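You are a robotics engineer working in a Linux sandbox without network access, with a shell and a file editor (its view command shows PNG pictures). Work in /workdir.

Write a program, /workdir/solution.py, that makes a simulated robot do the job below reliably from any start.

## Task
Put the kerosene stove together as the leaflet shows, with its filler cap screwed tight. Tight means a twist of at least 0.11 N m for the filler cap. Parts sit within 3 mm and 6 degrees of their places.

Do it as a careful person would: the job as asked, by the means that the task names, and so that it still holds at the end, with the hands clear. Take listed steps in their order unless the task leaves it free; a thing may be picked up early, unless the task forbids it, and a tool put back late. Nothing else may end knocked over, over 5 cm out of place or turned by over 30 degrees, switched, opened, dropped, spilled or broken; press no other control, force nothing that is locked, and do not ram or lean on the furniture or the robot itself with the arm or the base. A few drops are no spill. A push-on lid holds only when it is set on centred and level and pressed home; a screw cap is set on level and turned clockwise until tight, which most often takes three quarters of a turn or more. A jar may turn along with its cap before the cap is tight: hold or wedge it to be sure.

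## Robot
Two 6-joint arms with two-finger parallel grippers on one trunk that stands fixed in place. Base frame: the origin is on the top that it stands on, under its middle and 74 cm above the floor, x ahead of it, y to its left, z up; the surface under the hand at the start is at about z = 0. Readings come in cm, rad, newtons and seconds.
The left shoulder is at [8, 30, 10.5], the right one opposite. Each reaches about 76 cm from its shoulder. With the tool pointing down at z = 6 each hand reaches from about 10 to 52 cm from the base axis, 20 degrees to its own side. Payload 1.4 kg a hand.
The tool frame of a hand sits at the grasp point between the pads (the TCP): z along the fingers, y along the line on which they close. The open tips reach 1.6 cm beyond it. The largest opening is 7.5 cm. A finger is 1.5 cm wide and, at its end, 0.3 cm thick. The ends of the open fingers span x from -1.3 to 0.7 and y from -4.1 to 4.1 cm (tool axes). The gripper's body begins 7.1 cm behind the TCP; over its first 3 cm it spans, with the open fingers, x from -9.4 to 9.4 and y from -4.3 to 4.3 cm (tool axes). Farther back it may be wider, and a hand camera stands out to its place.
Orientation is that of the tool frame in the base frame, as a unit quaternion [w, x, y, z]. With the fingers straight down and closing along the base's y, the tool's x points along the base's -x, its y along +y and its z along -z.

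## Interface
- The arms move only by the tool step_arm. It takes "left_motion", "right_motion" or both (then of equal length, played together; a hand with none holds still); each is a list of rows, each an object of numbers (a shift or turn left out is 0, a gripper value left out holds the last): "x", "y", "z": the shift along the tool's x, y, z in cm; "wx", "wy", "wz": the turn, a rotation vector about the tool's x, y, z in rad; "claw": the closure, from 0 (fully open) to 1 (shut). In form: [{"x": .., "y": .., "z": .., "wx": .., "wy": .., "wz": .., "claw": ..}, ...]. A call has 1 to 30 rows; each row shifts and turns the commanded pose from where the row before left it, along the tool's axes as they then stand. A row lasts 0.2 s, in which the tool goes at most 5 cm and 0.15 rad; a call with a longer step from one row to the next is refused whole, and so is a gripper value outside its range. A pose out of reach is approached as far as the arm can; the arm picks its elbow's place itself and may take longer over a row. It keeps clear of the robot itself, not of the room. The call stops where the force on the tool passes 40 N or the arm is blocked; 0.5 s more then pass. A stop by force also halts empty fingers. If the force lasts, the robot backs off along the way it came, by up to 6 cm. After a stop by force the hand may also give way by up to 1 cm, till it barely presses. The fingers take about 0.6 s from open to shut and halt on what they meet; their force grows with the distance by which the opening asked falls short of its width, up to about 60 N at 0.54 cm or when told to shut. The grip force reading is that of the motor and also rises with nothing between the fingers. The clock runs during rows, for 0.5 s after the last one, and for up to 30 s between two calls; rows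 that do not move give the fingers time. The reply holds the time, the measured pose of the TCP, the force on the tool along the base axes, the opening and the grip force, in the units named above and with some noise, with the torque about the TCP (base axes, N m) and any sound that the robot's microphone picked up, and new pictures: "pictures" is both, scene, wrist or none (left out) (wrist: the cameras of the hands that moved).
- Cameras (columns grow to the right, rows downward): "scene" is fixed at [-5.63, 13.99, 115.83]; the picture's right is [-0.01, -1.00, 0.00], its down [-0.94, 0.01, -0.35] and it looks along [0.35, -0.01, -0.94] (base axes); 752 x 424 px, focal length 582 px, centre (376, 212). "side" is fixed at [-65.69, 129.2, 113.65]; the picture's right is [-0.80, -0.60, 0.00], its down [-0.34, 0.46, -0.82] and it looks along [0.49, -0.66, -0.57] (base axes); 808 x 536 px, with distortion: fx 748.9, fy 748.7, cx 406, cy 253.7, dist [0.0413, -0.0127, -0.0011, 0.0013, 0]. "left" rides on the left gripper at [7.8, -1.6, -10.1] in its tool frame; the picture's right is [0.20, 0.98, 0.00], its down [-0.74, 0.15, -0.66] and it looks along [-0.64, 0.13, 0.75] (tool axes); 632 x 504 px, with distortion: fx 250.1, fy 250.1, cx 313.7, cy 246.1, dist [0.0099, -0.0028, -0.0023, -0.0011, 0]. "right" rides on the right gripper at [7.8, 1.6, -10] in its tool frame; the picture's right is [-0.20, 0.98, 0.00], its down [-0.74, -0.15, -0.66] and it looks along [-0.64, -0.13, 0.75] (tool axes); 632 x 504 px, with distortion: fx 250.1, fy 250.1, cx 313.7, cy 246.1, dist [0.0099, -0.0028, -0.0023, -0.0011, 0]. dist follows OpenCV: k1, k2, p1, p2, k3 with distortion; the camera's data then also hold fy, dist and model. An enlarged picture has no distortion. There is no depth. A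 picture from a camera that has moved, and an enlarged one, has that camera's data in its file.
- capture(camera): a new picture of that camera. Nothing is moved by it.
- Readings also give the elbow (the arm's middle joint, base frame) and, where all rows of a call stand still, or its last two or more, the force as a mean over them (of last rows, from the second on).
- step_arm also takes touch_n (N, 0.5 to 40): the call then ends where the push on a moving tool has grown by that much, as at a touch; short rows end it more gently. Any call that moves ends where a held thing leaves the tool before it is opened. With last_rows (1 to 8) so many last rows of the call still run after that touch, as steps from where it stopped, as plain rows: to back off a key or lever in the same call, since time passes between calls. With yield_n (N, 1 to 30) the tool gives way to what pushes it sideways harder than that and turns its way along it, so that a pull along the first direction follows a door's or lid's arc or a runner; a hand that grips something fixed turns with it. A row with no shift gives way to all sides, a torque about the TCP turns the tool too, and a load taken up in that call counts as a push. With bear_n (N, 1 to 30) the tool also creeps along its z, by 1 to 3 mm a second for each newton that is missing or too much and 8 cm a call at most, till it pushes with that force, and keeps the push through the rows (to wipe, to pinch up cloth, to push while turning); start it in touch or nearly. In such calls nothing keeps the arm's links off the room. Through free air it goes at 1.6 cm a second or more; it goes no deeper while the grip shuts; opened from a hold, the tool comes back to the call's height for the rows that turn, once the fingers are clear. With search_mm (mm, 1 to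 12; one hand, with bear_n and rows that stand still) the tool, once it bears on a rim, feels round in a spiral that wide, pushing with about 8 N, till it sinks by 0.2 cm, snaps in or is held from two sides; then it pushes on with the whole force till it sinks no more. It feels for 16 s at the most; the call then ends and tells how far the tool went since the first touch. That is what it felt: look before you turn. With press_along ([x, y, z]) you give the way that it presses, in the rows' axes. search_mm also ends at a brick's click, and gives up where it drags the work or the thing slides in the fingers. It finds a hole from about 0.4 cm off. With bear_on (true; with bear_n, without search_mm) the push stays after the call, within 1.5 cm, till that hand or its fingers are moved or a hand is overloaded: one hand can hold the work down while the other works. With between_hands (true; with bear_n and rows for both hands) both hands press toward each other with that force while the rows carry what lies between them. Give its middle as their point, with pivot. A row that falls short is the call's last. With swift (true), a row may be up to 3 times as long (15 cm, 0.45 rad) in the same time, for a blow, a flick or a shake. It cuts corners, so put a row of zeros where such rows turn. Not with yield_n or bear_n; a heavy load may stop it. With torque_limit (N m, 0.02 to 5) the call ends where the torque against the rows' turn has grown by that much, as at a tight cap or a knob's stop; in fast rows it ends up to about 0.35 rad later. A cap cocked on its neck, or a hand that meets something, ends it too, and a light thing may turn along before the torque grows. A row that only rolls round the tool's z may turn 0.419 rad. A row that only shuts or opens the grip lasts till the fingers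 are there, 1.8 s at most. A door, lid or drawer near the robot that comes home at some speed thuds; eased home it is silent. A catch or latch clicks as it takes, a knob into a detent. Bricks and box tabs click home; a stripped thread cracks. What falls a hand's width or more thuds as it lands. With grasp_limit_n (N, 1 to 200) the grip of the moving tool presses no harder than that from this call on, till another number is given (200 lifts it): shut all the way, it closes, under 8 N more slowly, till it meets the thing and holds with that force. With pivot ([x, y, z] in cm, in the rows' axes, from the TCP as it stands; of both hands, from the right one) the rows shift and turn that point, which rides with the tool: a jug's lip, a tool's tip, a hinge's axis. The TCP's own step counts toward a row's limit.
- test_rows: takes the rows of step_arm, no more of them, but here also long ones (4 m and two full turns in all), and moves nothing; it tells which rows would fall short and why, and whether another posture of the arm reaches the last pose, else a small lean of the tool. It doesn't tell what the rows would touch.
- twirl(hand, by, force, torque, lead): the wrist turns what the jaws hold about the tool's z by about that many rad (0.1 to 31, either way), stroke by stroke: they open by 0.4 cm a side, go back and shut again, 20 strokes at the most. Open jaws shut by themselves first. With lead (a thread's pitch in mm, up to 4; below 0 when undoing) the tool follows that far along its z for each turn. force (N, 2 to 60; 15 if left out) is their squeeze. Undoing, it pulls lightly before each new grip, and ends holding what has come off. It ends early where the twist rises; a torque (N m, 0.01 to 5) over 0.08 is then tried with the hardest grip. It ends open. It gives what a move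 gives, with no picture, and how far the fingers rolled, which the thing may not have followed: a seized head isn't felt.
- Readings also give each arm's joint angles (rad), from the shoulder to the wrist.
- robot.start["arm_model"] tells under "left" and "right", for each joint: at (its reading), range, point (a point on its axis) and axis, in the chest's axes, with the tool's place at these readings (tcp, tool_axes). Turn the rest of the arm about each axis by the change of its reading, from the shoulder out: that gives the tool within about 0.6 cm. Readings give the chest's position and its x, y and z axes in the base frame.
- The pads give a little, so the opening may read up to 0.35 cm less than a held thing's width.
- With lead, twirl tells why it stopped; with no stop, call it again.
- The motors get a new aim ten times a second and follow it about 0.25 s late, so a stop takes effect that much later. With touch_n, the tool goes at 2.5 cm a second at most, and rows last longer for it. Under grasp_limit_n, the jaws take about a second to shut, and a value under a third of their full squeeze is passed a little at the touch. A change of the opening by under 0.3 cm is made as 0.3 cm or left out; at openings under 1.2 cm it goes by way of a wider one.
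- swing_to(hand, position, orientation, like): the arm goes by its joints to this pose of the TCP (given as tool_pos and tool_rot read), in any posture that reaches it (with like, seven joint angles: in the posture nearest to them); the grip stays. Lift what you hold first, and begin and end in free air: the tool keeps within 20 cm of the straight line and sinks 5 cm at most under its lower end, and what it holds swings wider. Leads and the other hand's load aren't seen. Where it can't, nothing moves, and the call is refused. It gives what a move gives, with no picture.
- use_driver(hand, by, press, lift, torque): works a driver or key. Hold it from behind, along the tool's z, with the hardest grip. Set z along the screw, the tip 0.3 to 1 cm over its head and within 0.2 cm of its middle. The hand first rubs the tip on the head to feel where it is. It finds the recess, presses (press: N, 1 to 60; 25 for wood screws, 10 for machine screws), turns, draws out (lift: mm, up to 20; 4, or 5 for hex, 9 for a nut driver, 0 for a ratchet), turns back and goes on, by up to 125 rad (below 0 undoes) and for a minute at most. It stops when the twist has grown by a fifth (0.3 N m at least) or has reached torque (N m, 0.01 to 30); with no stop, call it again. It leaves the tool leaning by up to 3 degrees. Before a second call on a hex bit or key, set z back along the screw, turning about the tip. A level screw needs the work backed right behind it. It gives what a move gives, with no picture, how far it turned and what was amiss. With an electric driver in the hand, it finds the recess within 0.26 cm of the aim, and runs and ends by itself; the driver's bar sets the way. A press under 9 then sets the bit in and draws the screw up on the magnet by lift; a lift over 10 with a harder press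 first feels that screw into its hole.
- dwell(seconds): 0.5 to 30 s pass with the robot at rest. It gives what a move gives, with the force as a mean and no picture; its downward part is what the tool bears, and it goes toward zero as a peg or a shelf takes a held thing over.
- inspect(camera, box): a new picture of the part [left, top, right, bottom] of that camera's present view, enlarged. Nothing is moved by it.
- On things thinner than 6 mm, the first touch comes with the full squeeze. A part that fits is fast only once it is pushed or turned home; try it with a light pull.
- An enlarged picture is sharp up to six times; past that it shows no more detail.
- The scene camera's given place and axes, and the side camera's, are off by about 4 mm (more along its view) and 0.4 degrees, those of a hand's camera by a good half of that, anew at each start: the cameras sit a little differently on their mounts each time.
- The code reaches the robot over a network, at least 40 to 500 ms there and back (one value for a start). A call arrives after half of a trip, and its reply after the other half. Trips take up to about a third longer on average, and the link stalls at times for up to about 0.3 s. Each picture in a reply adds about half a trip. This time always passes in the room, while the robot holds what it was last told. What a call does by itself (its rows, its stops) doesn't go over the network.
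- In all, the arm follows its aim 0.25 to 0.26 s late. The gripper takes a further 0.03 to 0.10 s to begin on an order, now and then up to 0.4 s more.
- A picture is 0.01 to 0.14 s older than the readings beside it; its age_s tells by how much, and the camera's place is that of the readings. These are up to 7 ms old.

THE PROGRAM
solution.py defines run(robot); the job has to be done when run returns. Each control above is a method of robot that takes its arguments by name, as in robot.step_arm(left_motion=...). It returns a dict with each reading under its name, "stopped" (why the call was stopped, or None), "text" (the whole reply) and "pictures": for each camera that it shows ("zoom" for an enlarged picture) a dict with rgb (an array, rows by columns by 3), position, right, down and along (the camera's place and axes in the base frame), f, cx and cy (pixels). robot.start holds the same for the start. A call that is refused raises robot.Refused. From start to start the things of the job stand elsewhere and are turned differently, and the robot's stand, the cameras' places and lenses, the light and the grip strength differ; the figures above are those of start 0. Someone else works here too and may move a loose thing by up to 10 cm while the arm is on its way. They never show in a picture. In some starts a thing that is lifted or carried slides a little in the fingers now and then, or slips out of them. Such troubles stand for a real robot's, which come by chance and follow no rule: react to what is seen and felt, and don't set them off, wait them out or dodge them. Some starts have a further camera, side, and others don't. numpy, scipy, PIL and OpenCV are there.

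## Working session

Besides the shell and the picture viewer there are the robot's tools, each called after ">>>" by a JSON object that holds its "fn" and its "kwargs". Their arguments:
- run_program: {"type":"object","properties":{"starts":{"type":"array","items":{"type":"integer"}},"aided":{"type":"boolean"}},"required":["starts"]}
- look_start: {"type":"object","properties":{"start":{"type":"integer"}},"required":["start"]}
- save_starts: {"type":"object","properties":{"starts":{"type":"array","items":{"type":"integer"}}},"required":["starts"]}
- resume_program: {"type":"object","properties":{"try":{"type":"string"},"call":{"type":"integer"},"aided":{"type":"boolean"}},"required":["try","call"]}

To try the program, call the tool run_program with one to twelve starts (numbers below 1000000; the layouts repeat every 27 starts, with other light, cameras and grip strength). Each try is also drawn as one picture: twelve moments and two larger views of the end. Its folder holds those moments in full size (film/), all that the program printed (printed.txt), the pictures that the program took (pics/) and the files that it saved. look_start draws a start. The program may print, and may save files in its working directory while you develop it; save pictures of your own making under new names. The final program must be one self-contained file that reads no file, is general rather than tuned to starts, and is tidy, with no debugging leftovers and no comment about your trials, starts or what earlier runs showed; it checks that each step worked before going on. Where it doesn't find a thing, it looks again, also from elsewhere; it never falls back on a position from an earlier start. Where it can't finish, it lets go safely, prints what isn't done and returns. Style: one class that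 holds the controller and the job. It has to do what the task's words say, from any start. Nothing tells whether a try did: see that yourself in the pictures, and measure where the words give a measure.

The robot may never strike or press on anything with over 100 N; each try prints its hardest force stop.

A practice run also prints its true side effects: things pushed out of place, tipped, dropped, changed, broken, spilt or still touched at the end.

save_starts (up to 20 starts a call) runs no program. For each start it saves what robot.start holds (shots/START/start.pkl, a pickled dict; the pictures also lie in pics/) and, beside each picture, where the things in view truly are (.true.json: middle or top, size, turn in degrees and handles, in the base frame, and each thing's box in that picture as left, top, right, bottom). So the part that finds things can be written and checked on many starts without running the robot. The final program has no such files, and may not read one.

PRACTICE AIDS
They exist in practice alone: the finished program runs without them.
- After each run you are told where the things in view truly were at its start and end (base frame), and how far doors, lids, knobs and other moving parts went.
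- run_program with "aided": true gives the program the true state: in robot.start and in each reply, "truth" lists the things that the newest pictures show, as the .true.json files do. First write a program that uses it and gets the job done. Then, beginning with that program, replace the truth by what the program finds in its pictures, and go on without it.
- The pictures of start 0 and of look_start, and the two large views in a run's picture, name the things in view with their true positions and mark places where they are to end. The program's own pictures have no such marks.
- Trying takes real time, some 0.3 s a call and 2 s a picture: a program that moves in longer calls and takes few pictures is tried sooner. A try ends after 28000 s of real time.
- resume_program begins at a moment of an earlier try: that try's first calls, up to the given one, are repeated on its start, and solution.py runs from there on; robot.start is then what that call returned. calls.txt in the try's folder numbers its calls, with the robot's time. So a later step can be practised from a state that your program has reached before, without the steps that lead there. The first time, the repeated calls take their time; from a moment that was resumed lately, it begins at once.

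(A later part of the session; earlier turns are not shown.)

```bash
cd /workdir/w; wc -l src/*.py; cat src/b_est.py
```

```text
  637 src/a_base.py
  395 src/b_est.py
  129 src/c_motion.py
  180 src/d_plan.py
  237 src/e_job.py
 1578 total

# How each kind is sought: the levels of its outline, the angle over which that repeats, the room it needs.
SOUGHT = {"tank": ((6.07, 8.7), 0, 10), "plate": ((2.1, 0.5), 0, 8), "drum": ((7.8,), 0, 6.5),
          "wide sleeve": ((9.8,), 0, 4.5), "narrow sleeve": ((11.4,), 0, 2.2), "spreader": ((1.3,), 0, 2.5),
          "wick rack": ((2.4, 7.04), np.pi, 3), "leg rack": ((3.4, 14.27), np.pi, 2), "cap": ((1.46,), 0, 1),
          "support": ((3.3,), np.pi, 0.8)}
ON_TABLE = (0.002, 0.002, 0.03, 0.4, 0.4, 0.02)
MODEL_NOISE = np.diag([0.002] * 3 + [0.015] * 3) ** 2
TILTS = (-0.15, 0.05, 0.2, 0.35, 0.5, 0.65, 0.85)
ARM_DRIFT = np.array([0.0015, 0.0015, 0.0015, 0.0025, 0.0025, 0.003])


def make_grips(kind, tips, width, opening, offsets=(0.0,), yaws=range(0, 360, 15), tilts=TILTS, cost=0.0):
    """Ways to take a standing thing: the fingertips' height, the width held and the opening before.

    The fingers close on a line at an offset from the thing's axis.  Each grip can be had at several yaws.
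    """
    wall, yaws, balls, grips = width < 1, np.radians(yaws), hand_balls(opening), []
    for offset, tilt in product(offsets, tilts):
        pad = shift(0, offset, tips + 0.9 * np.cos(tilt) + 0.7 * abs(np.sin(tilt)))
        pose = pad @ turn(1, np.pi - tilt) @ shift(0.5 * wall, 0, -0.7)
        gaps = np.array([(distance_to(SHAPES[kind], apply(turn(2, yaw) @ pose, balls[:, :3])) - balls[:, 3]).min() for yaw in yaws])
        if gaps.max() > 0.1:
            grips.append(Record(pose=pose, yaws=yaws, width=width, opening=opening, wall=wall, tilt=tilt,
                                cost=np.where(gaps > 0.1, cost + abs(tilt - 0.2), np.inf)))
    return grips


GRIPS = {
    "cap": make_grips("cap", 0.3, 3.1, 5.0, tilts=(0, 0.15, 0.3, 0.45, 0.6)),
    "wick tube": make_grips("wick tube", 3.9, 1.2, 2.6),
    "drum": make_grips("drum", 5.8, 0.3, 2.4, (7.66, -7.66)),
    "wide sleeve": make_grips("wide sleeve", 8.0, 0.3, 2.2, (5.78, -5.78)),
    "narrow sleeve": make_grips("narrow sleeve", 9.4, 5.64, 7.4)
    + make_grips("narrow sleeve", 9.9, 0.3, 2.0, (2.67, -2.67), cost=2),
    "spreader": make_grips("spreader", 1.6, 1.58, 3.4),
    "leg": make_grips("leg", 10.6, 1.4, 3.0) + make_grips("leg", 7.5, 1.4, 3.0),
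    "plate": make_grips("plate", 0.15, 5.95, 7.5, (9.52, -9.52)),
    "support": make_grips("support", 1.5, 1.12, 3.0, yaws=(0, 180))
    + make_grips("support", 1.9, 4.3, 6.0, yaws=(90, 270), cost=1.5),
}
# The turns after which a thing that is not round fits its place again.
SYMMETRY = {"plate": 2 * np.pi / 3, "support": np.pi}


class Trouble(Exception):
    """A step that did not work."""


class StoveBuilder:
    """Finds the parts, plans the grips and carries out the leaflet's steps."""

    def __init__(self, robot):
        self.robot = robot
        self.reply = robot.start
        self.state, self.spread = np.zeros(0), np.zeros((0, 0))
        self.things = []
        self.table = None
        self.scene = self.new_thing("camera", None, camera_pose(robot.start["pictures"]["scene"]),
                                    (0.007, 0.007, 0.007, 0.4, 0.4, 0.9))
        self.trunk = self.new_thing("trunk", None, np.eye(4), np.zeros(6))
        self.arms = [self.new_arm(side) for side in SHOULDER]
        self.leaflet, self.tank, self.plate, self.drum, self.wide, self.narrow, self.spreader, self.cap = (
            self.new_thing(kind) for kind in
            ("leaflet", "tank", "plate", "drum", "wide sleeve", "narrow sleeve", "spreader", "cap"))
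        self.wick_rack, self.leg_rack = self.new_thing("wick rack"), self.new_thing("leg rack")
        self.wicks = [self.new_thing("wick tube", self.wick_rack, shift(*at, RACK_FLOOR), (0.02, 0.02, 0, 0.04, 0.04, 0.02))
                      for at in WICK_RACK_HOLES]
        self.legs = [self.new_thing("leg", self.leg_rack, shift(*at, RACK_FLOOR), (0.015, 0.015, 0, 0.04, 0.04, 0.02))
                     for at in LEG_RACK_HOLES]
        self.supports = [self.new_thing("support") for _ in SLOTS]
        self.wall = self.new_thing("wall", self.leaflet, np.eye(4))
        self.steps = self.leaflet_steps()

    # ------------------------------------------------------------ what is where

    def new_block(self, doubts):
        """Adds unknowns with these standard deviations to the filter."""
        block_ = slice(len(self.state), len(self.state) + len(doubts))
        self.state = np.pad(self.state, (0, len(doubts)))
        self.spread = np.pad(self.spread, (0, len(doubts)))
        self.spread[block_, block_] = np.diag(np.square(doubts))
        return block_

    def new_thing(self, kind, parent=None, base=None, doubts=np.zeros(6)):
        thing = Record(kind=kind, shape=SHAPES.get(kind), parent=parent, base=base, block=self.new_block(doubts),
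                       arm=None, seat=None, number=len(self.things))
        self.things.append(thing)
        return thing

    def new_arm(self, side):
        """An arm's unknowns: its joints' offsets, sag and play, the place of its foot and that of its camera."""
        joints = read_joints(self.reply, side)
        arm = Record(side=side, stand=shift(*SHOULDER[side]), joints=joints, command=joints, play=np.zeros(6),
                     bias=np.zeros(6), lag=JOINT_LAG, way=joints[None], in_step=False, calibrated=False,
                     opening=self.reply[side + "_grip_width"], held=None, grip=None,
                     errors=self.new_block([0.015] * 3 + [0.045] * 3 + [0.005, 0.007, 0.012] + [0.0015] * 3),
                     drift=self.new_block(ARM_DRIFT))
        self.state[arm.errors][6:] = 0.001, 0.008, 0.008, 0.003, 0.001, 0.001
        arm.foot = self.new_thing("foot", None, arm.stand, (0.006, 0.008, 0.001, 2, 2, 2))
        arm.hand = self.new_thing("hand", arm.foot, np.eye(4))
        arm.hand.arm = arm
        arm.body = self.new_thing("arm", None, np.eye(4))
        arm.body.shape = arm_shape(arm.stand, joints)
        mount = inverse(read_tool(self.reply, side)) @ camera_pose(self.reply["pictures"][side])
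        arm.camera = self.new_thing("camera", arm.hand, mount, (0.003, 0.003, 0.003, 0.15, 0.15, 0.3))
        self.measure(arm.hand, tool_pose(arm.stand, joints), (1, 1, 1, 0.25, 0.25, 0.25))
        return arm

    def measure(self, thing, pose, doubts):
        """Takes in that a thing is at a pose, within doubts in the thing's axes."""
        now, slopes = self.frame(thing)
        slopes = adjoint(inverse(now)) @ slopes
        gain = np.linalg.solve(slopes @ self.spread @ slopes.T + np.diag(np.square(doubts)), slopes @ self.spread).T
        self.state += gain @ to_step(inverse(now) @ pose)
        self.spread -= gain @ slopes @ self.spread

    def put(self, thing, parent, base, doubts=np.zeros(6)):
        """Starts a thing's estimate anew, at a pose in the axes of its parent."""
        thing.parent, thing.base = parent, base
        self.state[thing.block] = self.spread[thing.block] = self.spread[:, thing.block] = 0
        self.spread[thing.block, thing.block] = self.doubt(thing, doubts)

    def doubt(self, thing, doubts):
        """Covariance of a thing's pose from doubts in its own axes or, if it is held, in the tool's."""
        carry = adjoint(inverse(thing.base)) if thing.parent is not None and thing.parent.arm else np.eye(6)
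        return carry @ np.diag(np.square(doubts)) @ carry.T

    def loosen(self, thing, doubts):
        self.spread[thing.block, thing.block] += self.doubt(thing, doubts)

    def joint_errors(self, arm, joints, play):
        """Matrix that gives, from the filter's state, what the true joints differ from their readings."""
        errors = np.zeros((6, len(self.state)))
        errors[:, arm.drift] = np.eye(6)
        errors[:, arm.errors] = np.c_[np.eye(6), np.eye(6)[:, 1:4] * gravity_load(joints),
                                      np.diag(play)[:, [0, 4, 5]]]
        return errors

    def true_joints(self, arm):
        return arm.joints + self.joint_errors(arm, arm.joints, arm.play) @ self.state

    def frame(self, thing):
        """A thing's pose, and the small step in base axes that each unknown gives it."""
        if thing is None:
            return np.eye(4), np.zeros((6, len(self.state)))
        pose, slopes = self.frame(thing.parent)
        if thing.arm:
            arm, joints = thing.arm, self.true_joints(thing.arm)
            return tool_pose(pose, joints), slopes + joint_screws(pose, joints) @ self.joint_errors(arm, arm.joints, arm.play)
        pose = pose @ thing.base @ to_pose(self.state[thing.block])
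        slopes[:, thing.block] += adjoint(pose)
        return pose, slopes

    def pose(self, thing, within=None):
        """A thing's pose in base axes or in those of another thing."""
        if within is not None:
            return inverse(self.pose(within)) @ self.pose(thing)
        if thing is None:
            return np.eye(4)
        if thing.arm:
            return tool_pose(self.pose(thing.parent), self.true_joints(thing.arm))
        return self.pose(thing.parent) @ thing.base @ to_pose(self.state[thing.block])

    def known(self, thing):
        return thing is None or (thing.base is not None and self.known(thing.parent))

    def solid_things(self):
        return [thing for thing in self.things if thing.shape and self.known(thing)]

    def family(self, thing):
        """The thing and all that stands in it."""
        return [thing] + [member for child in self.things if child.parent is thing for member in self.family(child)]

    def relative(self, view, thing):
        """A thing's pose in a view's camera axes, and how the unknowns move it in its own axes."""
        (camera, camera_slopes), (pose, slopes) = self.frame(view.camera), self.frame(thing)
        return inverse(camera) @ pose, adjoint(inverse(pose)) @ (slopes - camera_slopes)

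    def edges_in_view(self, view, thing, whole=False):
        """Edge points of a thing or of its whole family that nothing hides, in the thing's axes.

        Also gives their share of the points that the thing does not hide itself.
        """
        camera, own = self.pose(view.camera), inverse(self.pose(thing))
        eye, points, tangents = camera[:3, 3], [], []
        for member in self.family(thing) if whole else [thing]:
            pose = self.pose(member)
            on_edge, along = outline(member.shape, apply(inverse(pose), eye))
            points.append(apply(pose, on_edge))
            tangents.append(along @ pose[:3, :3].T)
        points, tangents = np.vstack(points), np.vstack(tangents)
        ahead = apply(inverse(camera), points)
        facing = ~hidden_by(thing.shape, apply(own, points), apply(own, eye))
        keep = facing & in_picture(view, project(view, ahead)) & (ahead[:, 2] > 2)
        for other in self.solid_things():
            if keep.any() and other is not thing and not (other.kind == "arm" and view.camera is not self.scene):
                local = inverse(self.pose(other))
                keep[keep] = ~hidden_by(other.shape, apply(local, points[keep]), apply(local, eye))
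        return apply(own, points[keep]), tangents[keep] @ own[:3, :3].T, keep.sum() / max(facing.sum(), 1)

    def match(self, view, thing, whole=False, extra=np.zeros(6)):
        """Fits a thing to a view without changing the estimate; extra is further doubt about its pose."""
        points, tangents, shown = self.edges_in_view(view, thing, whole)
        if len(points) < 12:
            return Record(share=0.0, surprise=0.0, shown=0.0)
        pose, slopes = self.relative(view, thing)
        spread = slopes @ self.spread @ slopes.T + MODEL_NOISE + self.doubt(thing, extra)
        fit = match_outline(view, pose, spread, points, tangents)
        fit.pose, fit.extra, fit.shown = pose @ to_pose(fit.step), extra, shown
        return fit

    def accept(self, view, thing, fit):
        """Takes a fit into the filter."""
        self.loosen(thing, fit.extra)
        before = self.state.copy()
        for _ in range(3):
            pose, slopes = self.relative(view, thing)
            spread = slopes @ self.spread @ slopes.T + MODEL_NOISE
            step = to_step(inverse(pose) @ fit.pose) + slopes @ (self.state - before)
            self.state = before + self.spread @ slopes.T @ np.linalg.solve(spread, step)
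        gain = self.spread @ slopes.T
        self.spread = self.spread - gain @ np.linalg.solve(np.eye(6) + fit.information @ spread, fit.information) @ gain.T
        self.spread = (self.spread + self.spread.T) / 2

    def see(self, view, thing, least=0.45, shown=0.0, **options):
        """Whether the thing shows where it is expected; if so, the estimate is improved."""
        fit = self.match(view, thing, **options)
        good = fit.share > least and fit.surprise < 40 and fit.shown > shown
        if fit.shown > shown: self.note("  see", thing.kind, good, f"share {fit.share:.2f} shown {fit.shown:.2f} sur {fit.surprise:.0f}", fit.step * 10)
        if good:
            self.accept(view, thing, fit)
        return good

    def note(self, *words):
        print(f"[{self.robot.n if hasattr(type(self.robot), '_put') else ''}]", *[np.round(w, 2) if isinstance(w, (np.ndarray, float)) else w for w in words], flush=True)

    def hand_view(self, arm, point=None, zoom=2.0):
        """A picture from a hand's camera; enlarged around a point in base axes, if one is given."""
        if point is None:
            picture = self.robot.capture(camera=arm.side)["pictures"][arm.side]
        else:
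            whole = make_view(self.robot.start["pictures"][arm.side], arm.camera)
            size = np.array(whole.rgb.shape[1::-1])
            middle = project(whole, apply(inverse(self.pose(arm.camera)), point))
            low = np.clip(middle - size / zoom / 2, 0, size - size / zoom).astype(int)
            box = [*low.tolist(), *(low + size / zoom).astype(int).tolist()]
            picture = self.robot.inspect(camera=arm.side, box=box)["pictures"]["zoom"]
        view = make_view(picture, arm.camera)
        view.blocked = finger_mask(view, self.pose(arm.hand, arm.camera), arm.opening)
        return view

    def see_fingers(self, view, arm):
        """The fingers' outline tells how the camera sits on the hand."""
        shape = finger_shape(arm.opening)
        pose, slopes = self.relative(view, arm.hand)
        fit = match_outline(view, pose, slopes @ self.spread @ slopes.T + MODEL_NOISE, shape.points, shape.tangents)
        self.note("fingers", fit.share, fit.surprise, fit.step * 10)
        if fit.share > 0.6:
            fit.pose, fit.extra, fit.information = pose @ to_pose(fit.step), np.zeros(6), 0.2 * fit.information
            self.accept(view, arm.hand, fit)

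    def unsure(self, view, thing):
        """How far off a thing may be, as seen from a camera."""
        slopes = self.relative(view, thing)[1][3:]
        return np.sqrt(np.trace(slopes @ self.spread @ slopes.T))

    def see_around(self, view, unsure=0.15):
        """Improves the estimates of the things on the table near the camera that are not known well; gives those seen."""
        eye = self.pose(view.camera)[:3, 3]
        standing = [thing for thing in self.solid_things() if thing.kind in SOUGHT and thing.parent is None]
        return [thing for thing in sorted(standing, key=lambda one: -one.shape.radius)
                if length(self.pose(thing)[:3, 3] - eye) < 42 + thing.shape.radius and self.unsure(view, thing) > unsure
                and self.see(view, thing, 0.55, shown=0.2 if thing is self.tank else 0.5, whole=True)]

    # ------------------------------------------------------------ finding things

    def scene_view(self):
        """The scene camera's picture, pieced together from enlarged parts."""
        picture = self.robot.capture(camera="scene")["pictures"]["scene"]
        height, width = picture["rgb"].shape[:2]
        view = make_view(picture, self.scene)
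        view.rgb, view.dist = np.zeros((3 * height, 3 * width, 3), np.uint8), None
        view.focal, view.centre = 3 * view.focal, 3 * view.centre + 1
        for column, row in product(range(3), repeat=2):
            left, top = int(column * 0.33 * width), int(row * 0.33 * height)
            box = [left, top, left + int(0.34 * width), top + int(0.34 * height)]
            tile = make_view(self.robot.inspect(camera="scene", box=box)["pictures"]["zoom"], self.scene)
            scale = view.focal / tile.focal
            cv2.warpAffine(tile.rgb, np.c_[np.diag(scale), view.centre - scale * tile.centre], view.rgb.shape[1::-1],
                           view.rgb, cv2.INTER_LINEAR, cv2.BORDER_TRANSPARENT)
        return view

    def learn_table(self, view):
        """Notes the colour and extent of the table, and where the leaflet stands."""
        rgb = edge_map(view, self.pose(view.camera), 0)[1].astype(np.float32) + 4
        middle = rgb[np.ix_(abs(MAP_Y) < 40, abs(MAP_X - 30) < 25)].reshape(-1, 3)
        tint = np.log(cv2.blur(rgb, (3, 3)) / np.median(middle[middle[:, 0] > middle[:, 1]], 0))
        wooden = (tint.max(-1) - tint.min(-1) < 0.28) & (tint.mean(-1) > -1)
        wooden = cv2.morphologyEx(wooden.astype(np.uint8), cv2.MORPH_OPEN, np.ones((7, 7), np.uint8))
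        _, labels, sizes, _ = cv2.connectedComponentsWithStats(wooden)
        largest = np.argwhere(labels == 1 + sizes[1:, cv2.CC_STAT_AREA].argmax())[:, ::-1]
        self.table = np.zeros_like(wooden)
        cv2.fillConvexPoly(self.table, cv2.boxPoints(cv2.minAreaRect(largest.astype(np.int32))).astype(np.int32), 1)
        self.find_leaflet(view, np.clip(tint[..., 2], 0, 0.7) * (tint[..., 0] > -0.25) * self.table)

    def find_leaflet(self, view, paper):
        """The leaflet's foot is a straight border between paper and wood, with wood at both ends."""
        coarse = cv2.resize(paper, None, fx=0.5, fy=0.5, interpolation=cv2.INTER_AREA)
        found = []
        for yaw in np.radians(np.arange(-90, 90, 3)):
            kernel = np.zeros((113, 113), np.float32)
            for weight, x0, x1, y0, y1 in ((3, 0.3, 2.5, -20.7, 20.7), (-2, -2.5, -0.3, -20.7, 20.7),
                                           (-1, 0, 2, 21.5, 25), (-1, 0, 2, -25, -21.5)):
                spots = apply(turn(2, yaw), [(x0, y0, 0), (x1, y0, 0), (x1, y1, 0), (x0, y1, 0)])[:, :2] / MAP_STEP / 2 + 56
                strip = cv2.fillConvexPoly(np.zeros_like(kernel), np.round(spots * 8).astype(np.int32), 1, shift=3)
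                kernel += weight * strip / strip.sum()
            merit = cv2.filter2D(coarse, -1, kernel, borderType=cv2.BORDER_CONSTANT)
            row, column = np.unravel_index(merit.argmax(), merit.shape)
            found.append((merit.max(), planar(MAP_X[2 * column], MAP_Y[2 * row], yaw)))
        poses = [pose for _, pose in sorted(found, key=lambda one: -one[0])[:8]]
        self.choose(view, self.leaflet, poses, (0, 0, 0.02, 0.5, 0.8, 0), 0)

    def free_room(self, ignored=()):
        """Map of the distance from each place well within the table to the nearest known thing."""
        free = np.ones_like(self.table)
        for other in self.solid_things():
            if other not in ignored and other.kind != "arm" and other.parent is None:
                for piece in other.shape.pieces:
                    paint(free, apply(self.pose(other), piece), 0)
        within = cv2.distanceTransform(self.table, cv2.DIST_L2, 3) * MAP_STEP > 4
        return cv2.distanceTransform(free, cv2.DIST_L2, 3) * MAP_STEP * within

    def proposals(self, view, thing):
        """Likely poses of a thing that stands on the table."""
        levels, period, room = SOUGHT[thing.kind]
        self.put(thing, None, np.eye(4))
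        members = [(member.shape, self.pose(member)) for member in self.family(thing)]
        thing.base = None
        points = np.vstack([apply(pose, shape.points) for shape, pose in members])
        tangents = np.vstack([shape.tangents @ pose[:3, :3].T for shape, pose in members])
        layers = []
        for level in levels:
            chosen = np.flatnonzero((abs(points[:, 2] - level) < 0.06) & (abs(tangents[:, 2]) < 0.1))
            chosen = chosen[::len(chosen) // 80 + 1]
            if len(chosen):
                field, rgb = edge_map(view, self.pose(view.camera), level)
                layers.append((field, points[chosen], tangents[chosen]))
        best, yaws = np.zeros((2,) + self.table.shape, np.float32)
        for yaw in np.arange(0, period or 0.001, 0.45 / thing.shape.radius):
            merit = sum(level_merit(*layer, yaw) for layer in layers) / len(layers)
            yaws[merit > best] = yaw
            best = np.maximum(best, merit)
        if thing.kind == "support":
            red = cv2.blur(rgb[..., 0].astype(np.float32), (3, 3)) + 1
            best *= 1 - red / cv2.morphologyEx(red, cv2.MORPH_CLOSE, np.ones((17, 17), np.uint8))
        return peaks(best * (self.free_room() > room), yaws, 12)

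    def best_turn(self, view, thing, pose):
        """The turn of a round thing at which its holes and sockets lie on edges."""
        seen = inverse(self.pose(view.camera)) @ pose
        shape = thing.shape
        low = np.maximum(project(view, apply(seen, shape.hull)).min(0) - 10, 0).astype(int)
        high = (project(view, apply(seen, shape.hull)).max(0) + 10).astype(int)
        field = cv2.GaussianBlur(edge_field(*gradients(view.rgb[low[1]:high[1], low[0]:high[0]])), (0, 0), 1)

        def merit(yaw):
            pixels, normals, _ = edge_geometry(view, seen @ turn(2, yaw), shape.points[::2], shape.tangents[::2])
            return (pick_pixels(field, (pixels - low)[None])[0] * doubled(normals)).sum()

        return pose @ turn(2, max(np.radians(np.arange(-180, 180, 1.5)), key=merit))

    def choose(self, view, thing, poses, doubts, least):
        """Takes the one of these poses that fits the view best, if it fits well enough."""
        best = Record(share=-1.0)
        for pose in poses:
            self.put(thing, None, pose, doubts)
            fit = self.match(view, thing, whole=True)
            fit.base, fit.share = pose, fit.share * min(1, 2.5 * fit.shown)
            best = max(best, fit, key=lambda one: one.share)
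            if best.share > 0.75 or (best.share > 0.5 and best.share > 2 * fit.share):
                break
        if best.share <= least:
            thing.base = None
            return False
        self.put(thing, None, best.base, doubts)
        self.accept(view, thing, best)
        return True

    def find(self, view, thing):
        """Seeks a thing anywhere on the table."""
        poses = self.proposals(view, thing)
        if thing in (self.tank, self.plate):
            poses = (self.best_turn(view, thing, pose) for pose in poses[:3])
        return self.choose(view, thing, poses, ON_TABLE, 0.33 if thing.shape.radius > 5 else 0.5)
```

```bash
cd /workdir/w; cat src/c_motion.py src/d_plan.py
```

```text
    # ------------------------------------------------------------ moving

    def order(self, control, **arguments):
        """Calls a control that moves the robot and takes in the readings."""
        self.reply = getattr(self.robot, control)(**arguments)
        for arm in self.arms:
            joints = np.round(read_joints(self.reply, arm.side) / ENCODER_STEP) * ENCODER_STEP
            steps = np.diff(np.vstack([arm.joints, arm.way + joints - arm.way[-1]]), axis=0)
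            for step in steps:
                arm.play = np.clip(arm.play - step / JOINT_PLAY, -1, 1)
            travel = abs(steps).sum(0)
            kept = np.exp(-travel - 0.3 * travel.max())
            self.state[arm.drift] *= kept
            self.spread[arm.drift] *= kept[:, None]
            self.spread[:, arm.drift] *= kept
            self.spread[arm.drift, arm.drift] += np.diag(ARM_DRIFT ** 2 * (1 - kept ** 2) + (travel > 0) * ENCODER_STEP ** 2 / 12)
            arm.joints, arm.way, arm.opening = joints, joints[None], self.reply[arm.side + "_grip_width"]
            arm.body.shape = arm_shape(arm.stand, joints)
        return self.reply

    def swing(self, arm, joints):
        """Goes to a posture by an absolute order, after which the commanded pose is known."""
        pose = tool_pose(arm.stand, joints)
        self.order("swing_to", hand=arm.side, position=pose[:3, 3].tolist(),
                   orientation=np.roll(Rotation.from_matrix(pose[:3, :3]).as_quat(), 1).tolist())
        arm.command, arm.in_step = joints, not self.reply["stopped"]

    def move(self, arm, stretches, pace=0.85, opening=None, free=True, **options):
        """Follows lists of postures, given as joint readings, and slows down at the end of each list.

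        Each command leads its joint by what friction holds it back.  Moves in free air improve that lead.
        """
        way = arm.joints[None]
        for postures in stretches:
            way = np.vstack([way, paced(arm.stand, np.vstack([way[-1], postures]), pace)[1:]])
        steps = np.diff(way, axis=0)
        lead = np.clip(arm.command - arm.joints - arm.bias, -1.2 * arm.lag, 1.2 * arm.lag)
        rows = []
        for step, joints in zip(steps, way[1:]):
            lead = lead + np.minimum(abs(step) / 0.001, 1) * (np.sign(step) * arm.lag - lead)
            rows += rows_between(tool_pose(arm.stand, arm.command), tool_pose(arm.stand, joints + arm.bias + lead))
            arm.command = joints + arm.bias + lead
        if opening is not None:
            rows[0]["claw"] = 1 - opening / FULL_OPENING
        parts = np.array_split(rows, (len(rows) + 29) // 30)
        for part, stretch in zip(parts, np.array_split(np.vstack([way, way[-1]]), len(parts))):
            arm.way = stretch
            if self.order("step_arm", **{arm.side + "_motion": list(part)}, **options)["stopped"]:
                arm.command, arm.in_step = arm.joints, False
                raise Trouble(f"the {arm.side} arm stopped: {self.reply['stopped']}")
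        miss = way[-1] - arm.joints
        if free and abs(miss).max() > 0.06:
            raise Trouble(f"the {arm.side} arm fell short")
        if free:
            miss = np.clip(miss, -0.012, 0.012) * (abs(steps).sum(0) > 0.003)
            arm.bias = np.clip(arm.bias + 0.4 * miss, -0.015, 0.015)
            arm.lag = np.clip(arm.lag + 0.2 * miss * np.sign(lead), 0.4 * JOINT_LAG, 2 * JOINT_LAG)

    def unfold(self, arm):
        """From the starting posture up, back and aside, clear of the scene camera's view."""
        tucked = np.r_[arm.joints[0], TUCKED[1:]]
        self.move(arm, [[arm.joints + (0, -0.3, -0.1, 0, 0, 0), tucked, np.r_[PARKED[arm.side][0], TUCKED[1:]]]], free=False)
        self.swing(arm, PARKED[arm.side])

    def posture(self, arm, tools):
        """The true joint angles for true tool poses."""
        return solve_joints(self.pose(arm.foot), tools)

    def readings_for(self, arm, postures):
        """The joint readings at which the arm, going by these true postures, has them."""
        play, last, readings = arm.play, self.true_joints(arm), []
        for joints in postures:
            play = np.where(abs(joints - last) > 2e-4, np.sign(last - joints), play)
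            readings.append(joints - self.joint_errors(arm, joints - self.state[arm.errors][:6], play) @ self.state)
            last = joints
        return np.clip(readings, JOINT_LOW + 0.02, JOINT_HIGH - 0.02)

    def travel(self, arm, goal, opening=None):
        """Goes to a true posture by a free way, and meanwhile sets the opening."""
        if np.isnan(goal).any():
            raise Trouble(f"a place is out of the {arm.side} arm's reach")
        stops = self.route(arm, goal, max(arm.opening, opening or 0))
        self.move(arm, self.readings_for(arm, stops)[:, None], opening=opening)

    def park(self, arm):
        if not self.is_parked(arm):
            self.travel(arm, PARKED[arm.side] + self.state[arm.errors][:6])

    def glide(self, arm, goals, pace=0.4, **options):
        """Takes the hand along straight lines to these true poses."""
        start, postures = self.pose(arm.hand), []
        for goal in goals:
            step = to_step(inverse(start) @ goal)
            count = int(length(step[3:]) + 10 * length(step[:3])) + 1
            postures += [self.posture(arm, start @ to_pose(step * (k + 1) / count)) for k in range(count)]
            start = goal
        if np.isnan(postures).any():
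            raise Trouble(f"a place is out of the {arm.side} arm's reach")
        self.move(arm, [self.readings_for(arm, postures)], pace, **options)

    def miss(self, thing, goal):
        """The turn and shift, in base axes, that would bring a thing to a goal pose."""
        pose = self.pose(thing)
        return np.r_[to_step(goal @ inverse(pose))[:3], goal[:3, 3] - pose[:3, 3]]

    def nudge(self, arm, thing, goal, slack, **options):
        """A small move of the hand or what it holds.  A joint that moves stops a little amiss, so few are used."""
        joints = self.true_joints(arm)
        slopes = adjoint(shift(*-self.pose(thing)[:3, 3])) @ joint_screws(self.pose(arm.foot), joints) / np.array(slack)[:, None]
        wanted = self.miss(thing, goal) / slack
        best = np.inf, None
        for used in list(product((0, 1), repeat=6))[1:]:
            part = slopes * used
            change = np.linalg.solve(part.T @ part + np.eye(6) * 300, part.T @ wanted)
            cost = ((wanted - part @ change) ** 2).sum() + ((part * JOINT_SCATTER) ** 2).sum() + 300 * change @ change
            best = min(best, (cost, change), key=lambda one: one[0])
        self.move(arm, [self.readings_for(arm, [joints + best[1]])], 0.3, **options)

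    def settle(self, arm, thing, goal, slack):
        """Nudges the hand or what it holds until it is at a goal pose within the slack."""
        for _ in range(5):
            self.note("  miss", self.miss(thing, goal) * 10)
            if abs(self.miss(thing, goal) / slack).max() < 1:
                return
            self.nudge(arm, thing, goal, slack)

    def set_fingers(self, arm, opening, **options):
        self.order("step_arm", **{arm.side + "_motion": [{"claw": 1 - opening / FULL_OPENING}]}, **options)

    # ------------------------------------------------------------ planning

    def clearance(self, balls, ignored=()):
        """For each row of balls, how far it keeps from the table and from the things on it; 3 at most."""
        flat = balls.reshape(-1, 4)
        gaps = np.minimum(flat[:, 2] - flat[:, 3] + 0.2, 3)
        for thing in self.solid_things():
            if thing not in ignored:
                pose = self.pose(thing)
                hull = apply(pose, thing.shape.hull)
                near = np.flatnonzero(flat[:, 2] - flat[:, 3] < hull[:, 2].max() + 3)
                for axis in (0, 1):
                    beyond = abs(flat[near, axis] - (hull[:, axis].max() + hull[:, axis].min()) / 2) - flat[near, 3]
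                    near = near[beyond < np.ptp(hull[:, axis]) / 2 + 3]
                if len(near):
                    distance = distance_to(thing.shape, apply(inverse(pose), flat[near, :3]))
                    gaps[near] = np.minimum(gaps[near], distance - flat[near, 3])
        return gaps.reshape(balls.shape[:-1]).min(-1)

    def free_height(self, thing, pose):
        """How far a thing has to be lifted from a pose to be clear of all around it and free to go sideways."""
        ignored, balls = self.family(thing) + [arm.body for arm in self.arms], shape_balls(thing.shape, 2.0)
        aside = np.array([np.eye(4)] + [shift(*polar(far, k * np.pi / 2)) for far in (1.7, 3.4) for k in range(4)])
        for height in np.arange(1.5, 16, 1.0):
            gaps = self.clearance(moved_balls(aside @ shift(z=height) @ pose, balls), ignored)
            if gaps[0] > 1.25 and gaps[1:].reshape(2, 4).min(0).max() > 0.9:
                break
        return height

    def strain(self, arm, tools, heights, opening, ignored=()):
        """How awkward each tool pose is, also when raised by these heights; infinite where it cannot be had."""
        joints = np.array([self.posture(arm, shift(z=height) @ tools) for height in heights])
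        room = joint_room(joints - self.state[arm.errors][:6]).min(0)
        fit = np.flatnonzero(room > (0.06 if arm.calibrated else 0.1))
        costs = np.full(len(tools), np.inf)
        if len(fit):
            joints = joints[:, fit]
            reach = wrist_reach(joints).min(0)
            gap = self.clearance(arm_balls(self.pose(arm.foot), joints, hand_balls(opening)),
                                 [*ignored] + [other.body for other in self.arms]).min(0)
            cost = (0.04 / room[fit] + 0.6 * joints[0, :, 4] ** 2 + 0.3 / (joints[0, :, 2] - 0.3)
                    + 4 / np.maximum(reach - 4, 1) + 0.02 * reach + 2.5 * np.exp(-np.maximum(gap, 0) / 0.3))
            costs[fit] = np.where((gap > 0.08) & (reach > 7), cost, np.inf)
        return costs

    def blindness(self, arm, tools, point, ignored):
        """For each tool pose, whether something hides a point from the hand's camera."""
        eyes = apply(tools, self.pose(arm.camera, arm.hand)[None, :3, 3])[:, 0]
        hidden = np.zeros(len(tools), bool)
        for thing in self.solid_things():
            if thing not in ignored and thing.kind != "arm" and length(self.pose(thing)[:2, 3] - point[:2]) < 25:
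                local = inverse(self.pose(thing))
                hidden |= hidden_by(thing.shape, apply(local, np.tile(point, (len(tools), 1))), apply(local, eyes))
        return hidden

    def taking(self, arm, thing, pose):
        """For each grip, the cost of taking a thing from a pose at each of the grip's yaws."""
        lift = self.free_height(thing, pose)
        return [self.strain(arm, pose @ turn(2, grip.yaws) @ grip.pose, (0, lift / 2, max(lift, self.rise(thing, grip))),
                            grip.opening, [thing]) + grip.cost for grip in GRIPS[thing.kind]]

    def setting(self, arm, thing, seat):
        """For each grip, the cost of setting a thing into a seat at each of the grip's yaws."""
        pose = self.pose(seat.parent) @ seat.pose
        lift = self.free_height(thing, pose)
        mouth = apply(pose, (0, 0, seat.depth + 0.3))
        costs = []
        for grip in GRIPS[thing.kind]:
            tools = pose @ turn(2, grip.yaws) @ grip.pose
            cost = self.strain(arm, tools, (0, lift / 2, max(lift, self.rise(thing, grip))), grip.width + 1.0, [thing])
            if thing.shape.radius < 2.5 and np.isfinite(cost).any():
                cost += 2 * self.blindness(arm, shift(z=seat.depth) @ tools, mouth, [thing])
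            if thing is self.cap:
                stroke = np.cumprod([np.isfinite(np.roll(cost, k)) for k in range(1, 9)], 0).sum(0)
                cost += np.where(stroke > 1, 8 / np.maximum(stroke, 1) + 2 * grip.tilt, np.inf)
            costs.append(cost)
        return costs

    def rise(self, thing, grip):
        """How far the hand has to be raised from a grip for the fingers to be well above the thing."""
        return thing.shape.height - grip.pose[2, 3] + 3.2

    def best_job(self, arm, thing, picks, seat, places):
        """The best grip for an arm to bring a thing to a seat, given the costs of taking and of setting."""
        best = Record(cost=np.inf)
        for grip, pick, place in zip(GRIPS[thing.kind], picks, places):
            turns = grip.yaws - grip.yaws[:, None]
            costs = pick[:, None] + place + 0.7 * self.is_parked(arm)
            if thing.kind in SYMMETRY:
                costs[np.cos(2 * np.pi * turns / SYMMETRY[thing.kind]) < 0.999] = np.inf
            i, j = np.unravel_index(costs.argmin(), costs.shape)
            if costs[i, j] < best.cost:
                best = Record(cost=costs[i, j], arm=arm, thing=thing, seat=seat, grip=grip,
                              hold=turn(2, grip.yaws[i]) @ grip.pose, target=seat.pose @ turn(2, turns[i, j]))
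        return best

    def spots(self, thing):
        """Seats on the free table where a thing can be put down for a new grip, the most promising first."""
        room = self.free_room(self.family(thing))[::10, ::10] - thing.shape.radius
        places = np.dstack(np.meshgrid(MAP_X[::10], MAP_Y[::10]))[room > 2]
        reaches = np.array([abs(length(places - arm.stand[:2, 3]) - 30) for arm in self.arms])
        awkward = 0.5 * reaches.max(0) + 0.5 * reaches.min(0) - np.minimum(room[room > 2], 7)
        for _ in range(min(len(places), 30)):
            place = places[awkward.argmin()]
            awkward += 8 * np.exp(-length(places - place) ** 2 / 40)
            for yaw in np.arange(0, SYMMETRY.get(thing.kind, 0.1) - 0.01, np.pi / 3):
                yield Record(parent=None, pose=planar(*place, yaw), depth=0.0)

    def plan(self, things, seats):
        """The easiest job that brings one of the things to one of the seats, or else to a spot on the way there."""
        def distance(arm, pose):
            return length(pose[:2, 3] - arm.stand[:2, 3])

        def cheapest(jobs):
            return min(jobs, key=lambda job: job.cost)

        picks = [(arm, thing, self.taking(arm, thing, self.pose(thing))) for arm in self.arms for thing in things]
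        places = [(arm, seat, self.setting(arm, things[0], seat)) for arm in self.arms for seat in seats]
        jobs = [Record(cost=np.inf)]
        for (arm, thing, pick), (other, seat, place) in product(picks, places):
            if arm is other:
                jobs.append(self.best_job(arm, thing, pick, seat, place))
                jobs[-1].cost += 0.06 * (distance(arm, self.pose(thing)) - min(distance(arm, self.pose(one)) for one in things))
                depths = [distance(arm, self.pose(one.parent) @ one.pose) for one in [seat] + seats]
                jobs[-1].cost += 0.15 * (max(depths) - depths[0]) * (len(seats) > 3)
        if np.isfinite(cheapest(jobs).cost):
            return cheapest(jobs)
        for count, spot in enumerate(self.spots(things[0])):
            there = {arm: self.taking(arm, things[0], spot.pose) for arm in self.arms}
            job = cheapest(self.best_job(arm, thing, pick, spot, there[arm]) for arm, thing, pick in picks)
            job.cost += cheapest(self.best_job(arm, things[0], there[arm], seat, place) for arm, seat, place in places).cost
            jobs.append(job)
            if count > 8 and np.isfinite(cheapest(jobs).cost):
                return cheapest(jobs)
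        raise Trouble(f"no way to take the {things[0].kind} to its place")

    def is_parked(self, arm):
        return abs(arm.joints - PARKED[arm.side]).max() < 0.1

    def route(self, arm, goal, opening):
        """Postures, as true joint angles, by which the arm gets to a goal posture without touching anything."""
        stand, start = self.pose(arm.foot), self.true_joints(arm)
        in_hand, ignored = [hand_balls(opening)], [arm.body]
        if arm.held:
            in_hand.append(moved_balls(self.pose(arm.held, arm.hand), shape_balls(arm.held.shape)))
            ignored.append(arm.held)
        in_hand = np.vstack(in_hand)

        ends = np.array([start, goal])
        end_gaps = self.clearance(arm_balls(stand, ends, in_hand), ignored)

        def is_clear(postures):
            away = length(tool_pose(stand, postures)[:, None, :3, 3] - tool_pose(stand, ends)[:, :3, 3])
            needed = np.minimum((end_gaps - 0.3 + 0.1 * away).min(1), 1.8)
            return (self.clearance(arm_balls(stand, postures, in_hand), ignored) > needed) & (wrist_reach(postures) > 5)

        random = np.random.default_rng(0)
        stops = [raised(stand, end, height) for end in ends for height in (2, 4, 7, 11, 15, 20, 26)]
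        stops += [np.r_[end[0], TUCKED[1:4], other[4:]] for end in ends for other in ends]
        stops += list(np.clip(start + random.random((80, 1)) * (goal - start) + random.normal(0, 0.3, (80, 6))
                              - (0, 0.3, 0.2, 0, 0, 0), JOINT_LOW + 0.12, JOINT_HIGH - 0.12))
        stops = np.vstack([ends, np.array(stops)[is_clear(np.array(stops))]])
        lengths = length((stops[:, None] - stops) * (1.5, 1.5, 1.5, 1, 1, 0.6)) + 0.2
        checked = set()
        for _ in range(250):
            following = dijkstra(lengths, indices=1, return_predecessors=True)[1]
            if following[0] < 0:
                break
            way = [0]
            while way[-1] != 1:
                way.append(following[way[-1]])
            for leg in sorted(set(zip(way, way[1:])) - checked):
                if not is_clear(densely(stops[list(leg)], 0.025)).all():
                    lengths[leg] = lengths[leg[::-1]] = np.inf
                    break
                checked.add(leg)
            else:
                return stops[way[1:]]
        raise Trouble(f"no free way for the {arm.side} arm")
```

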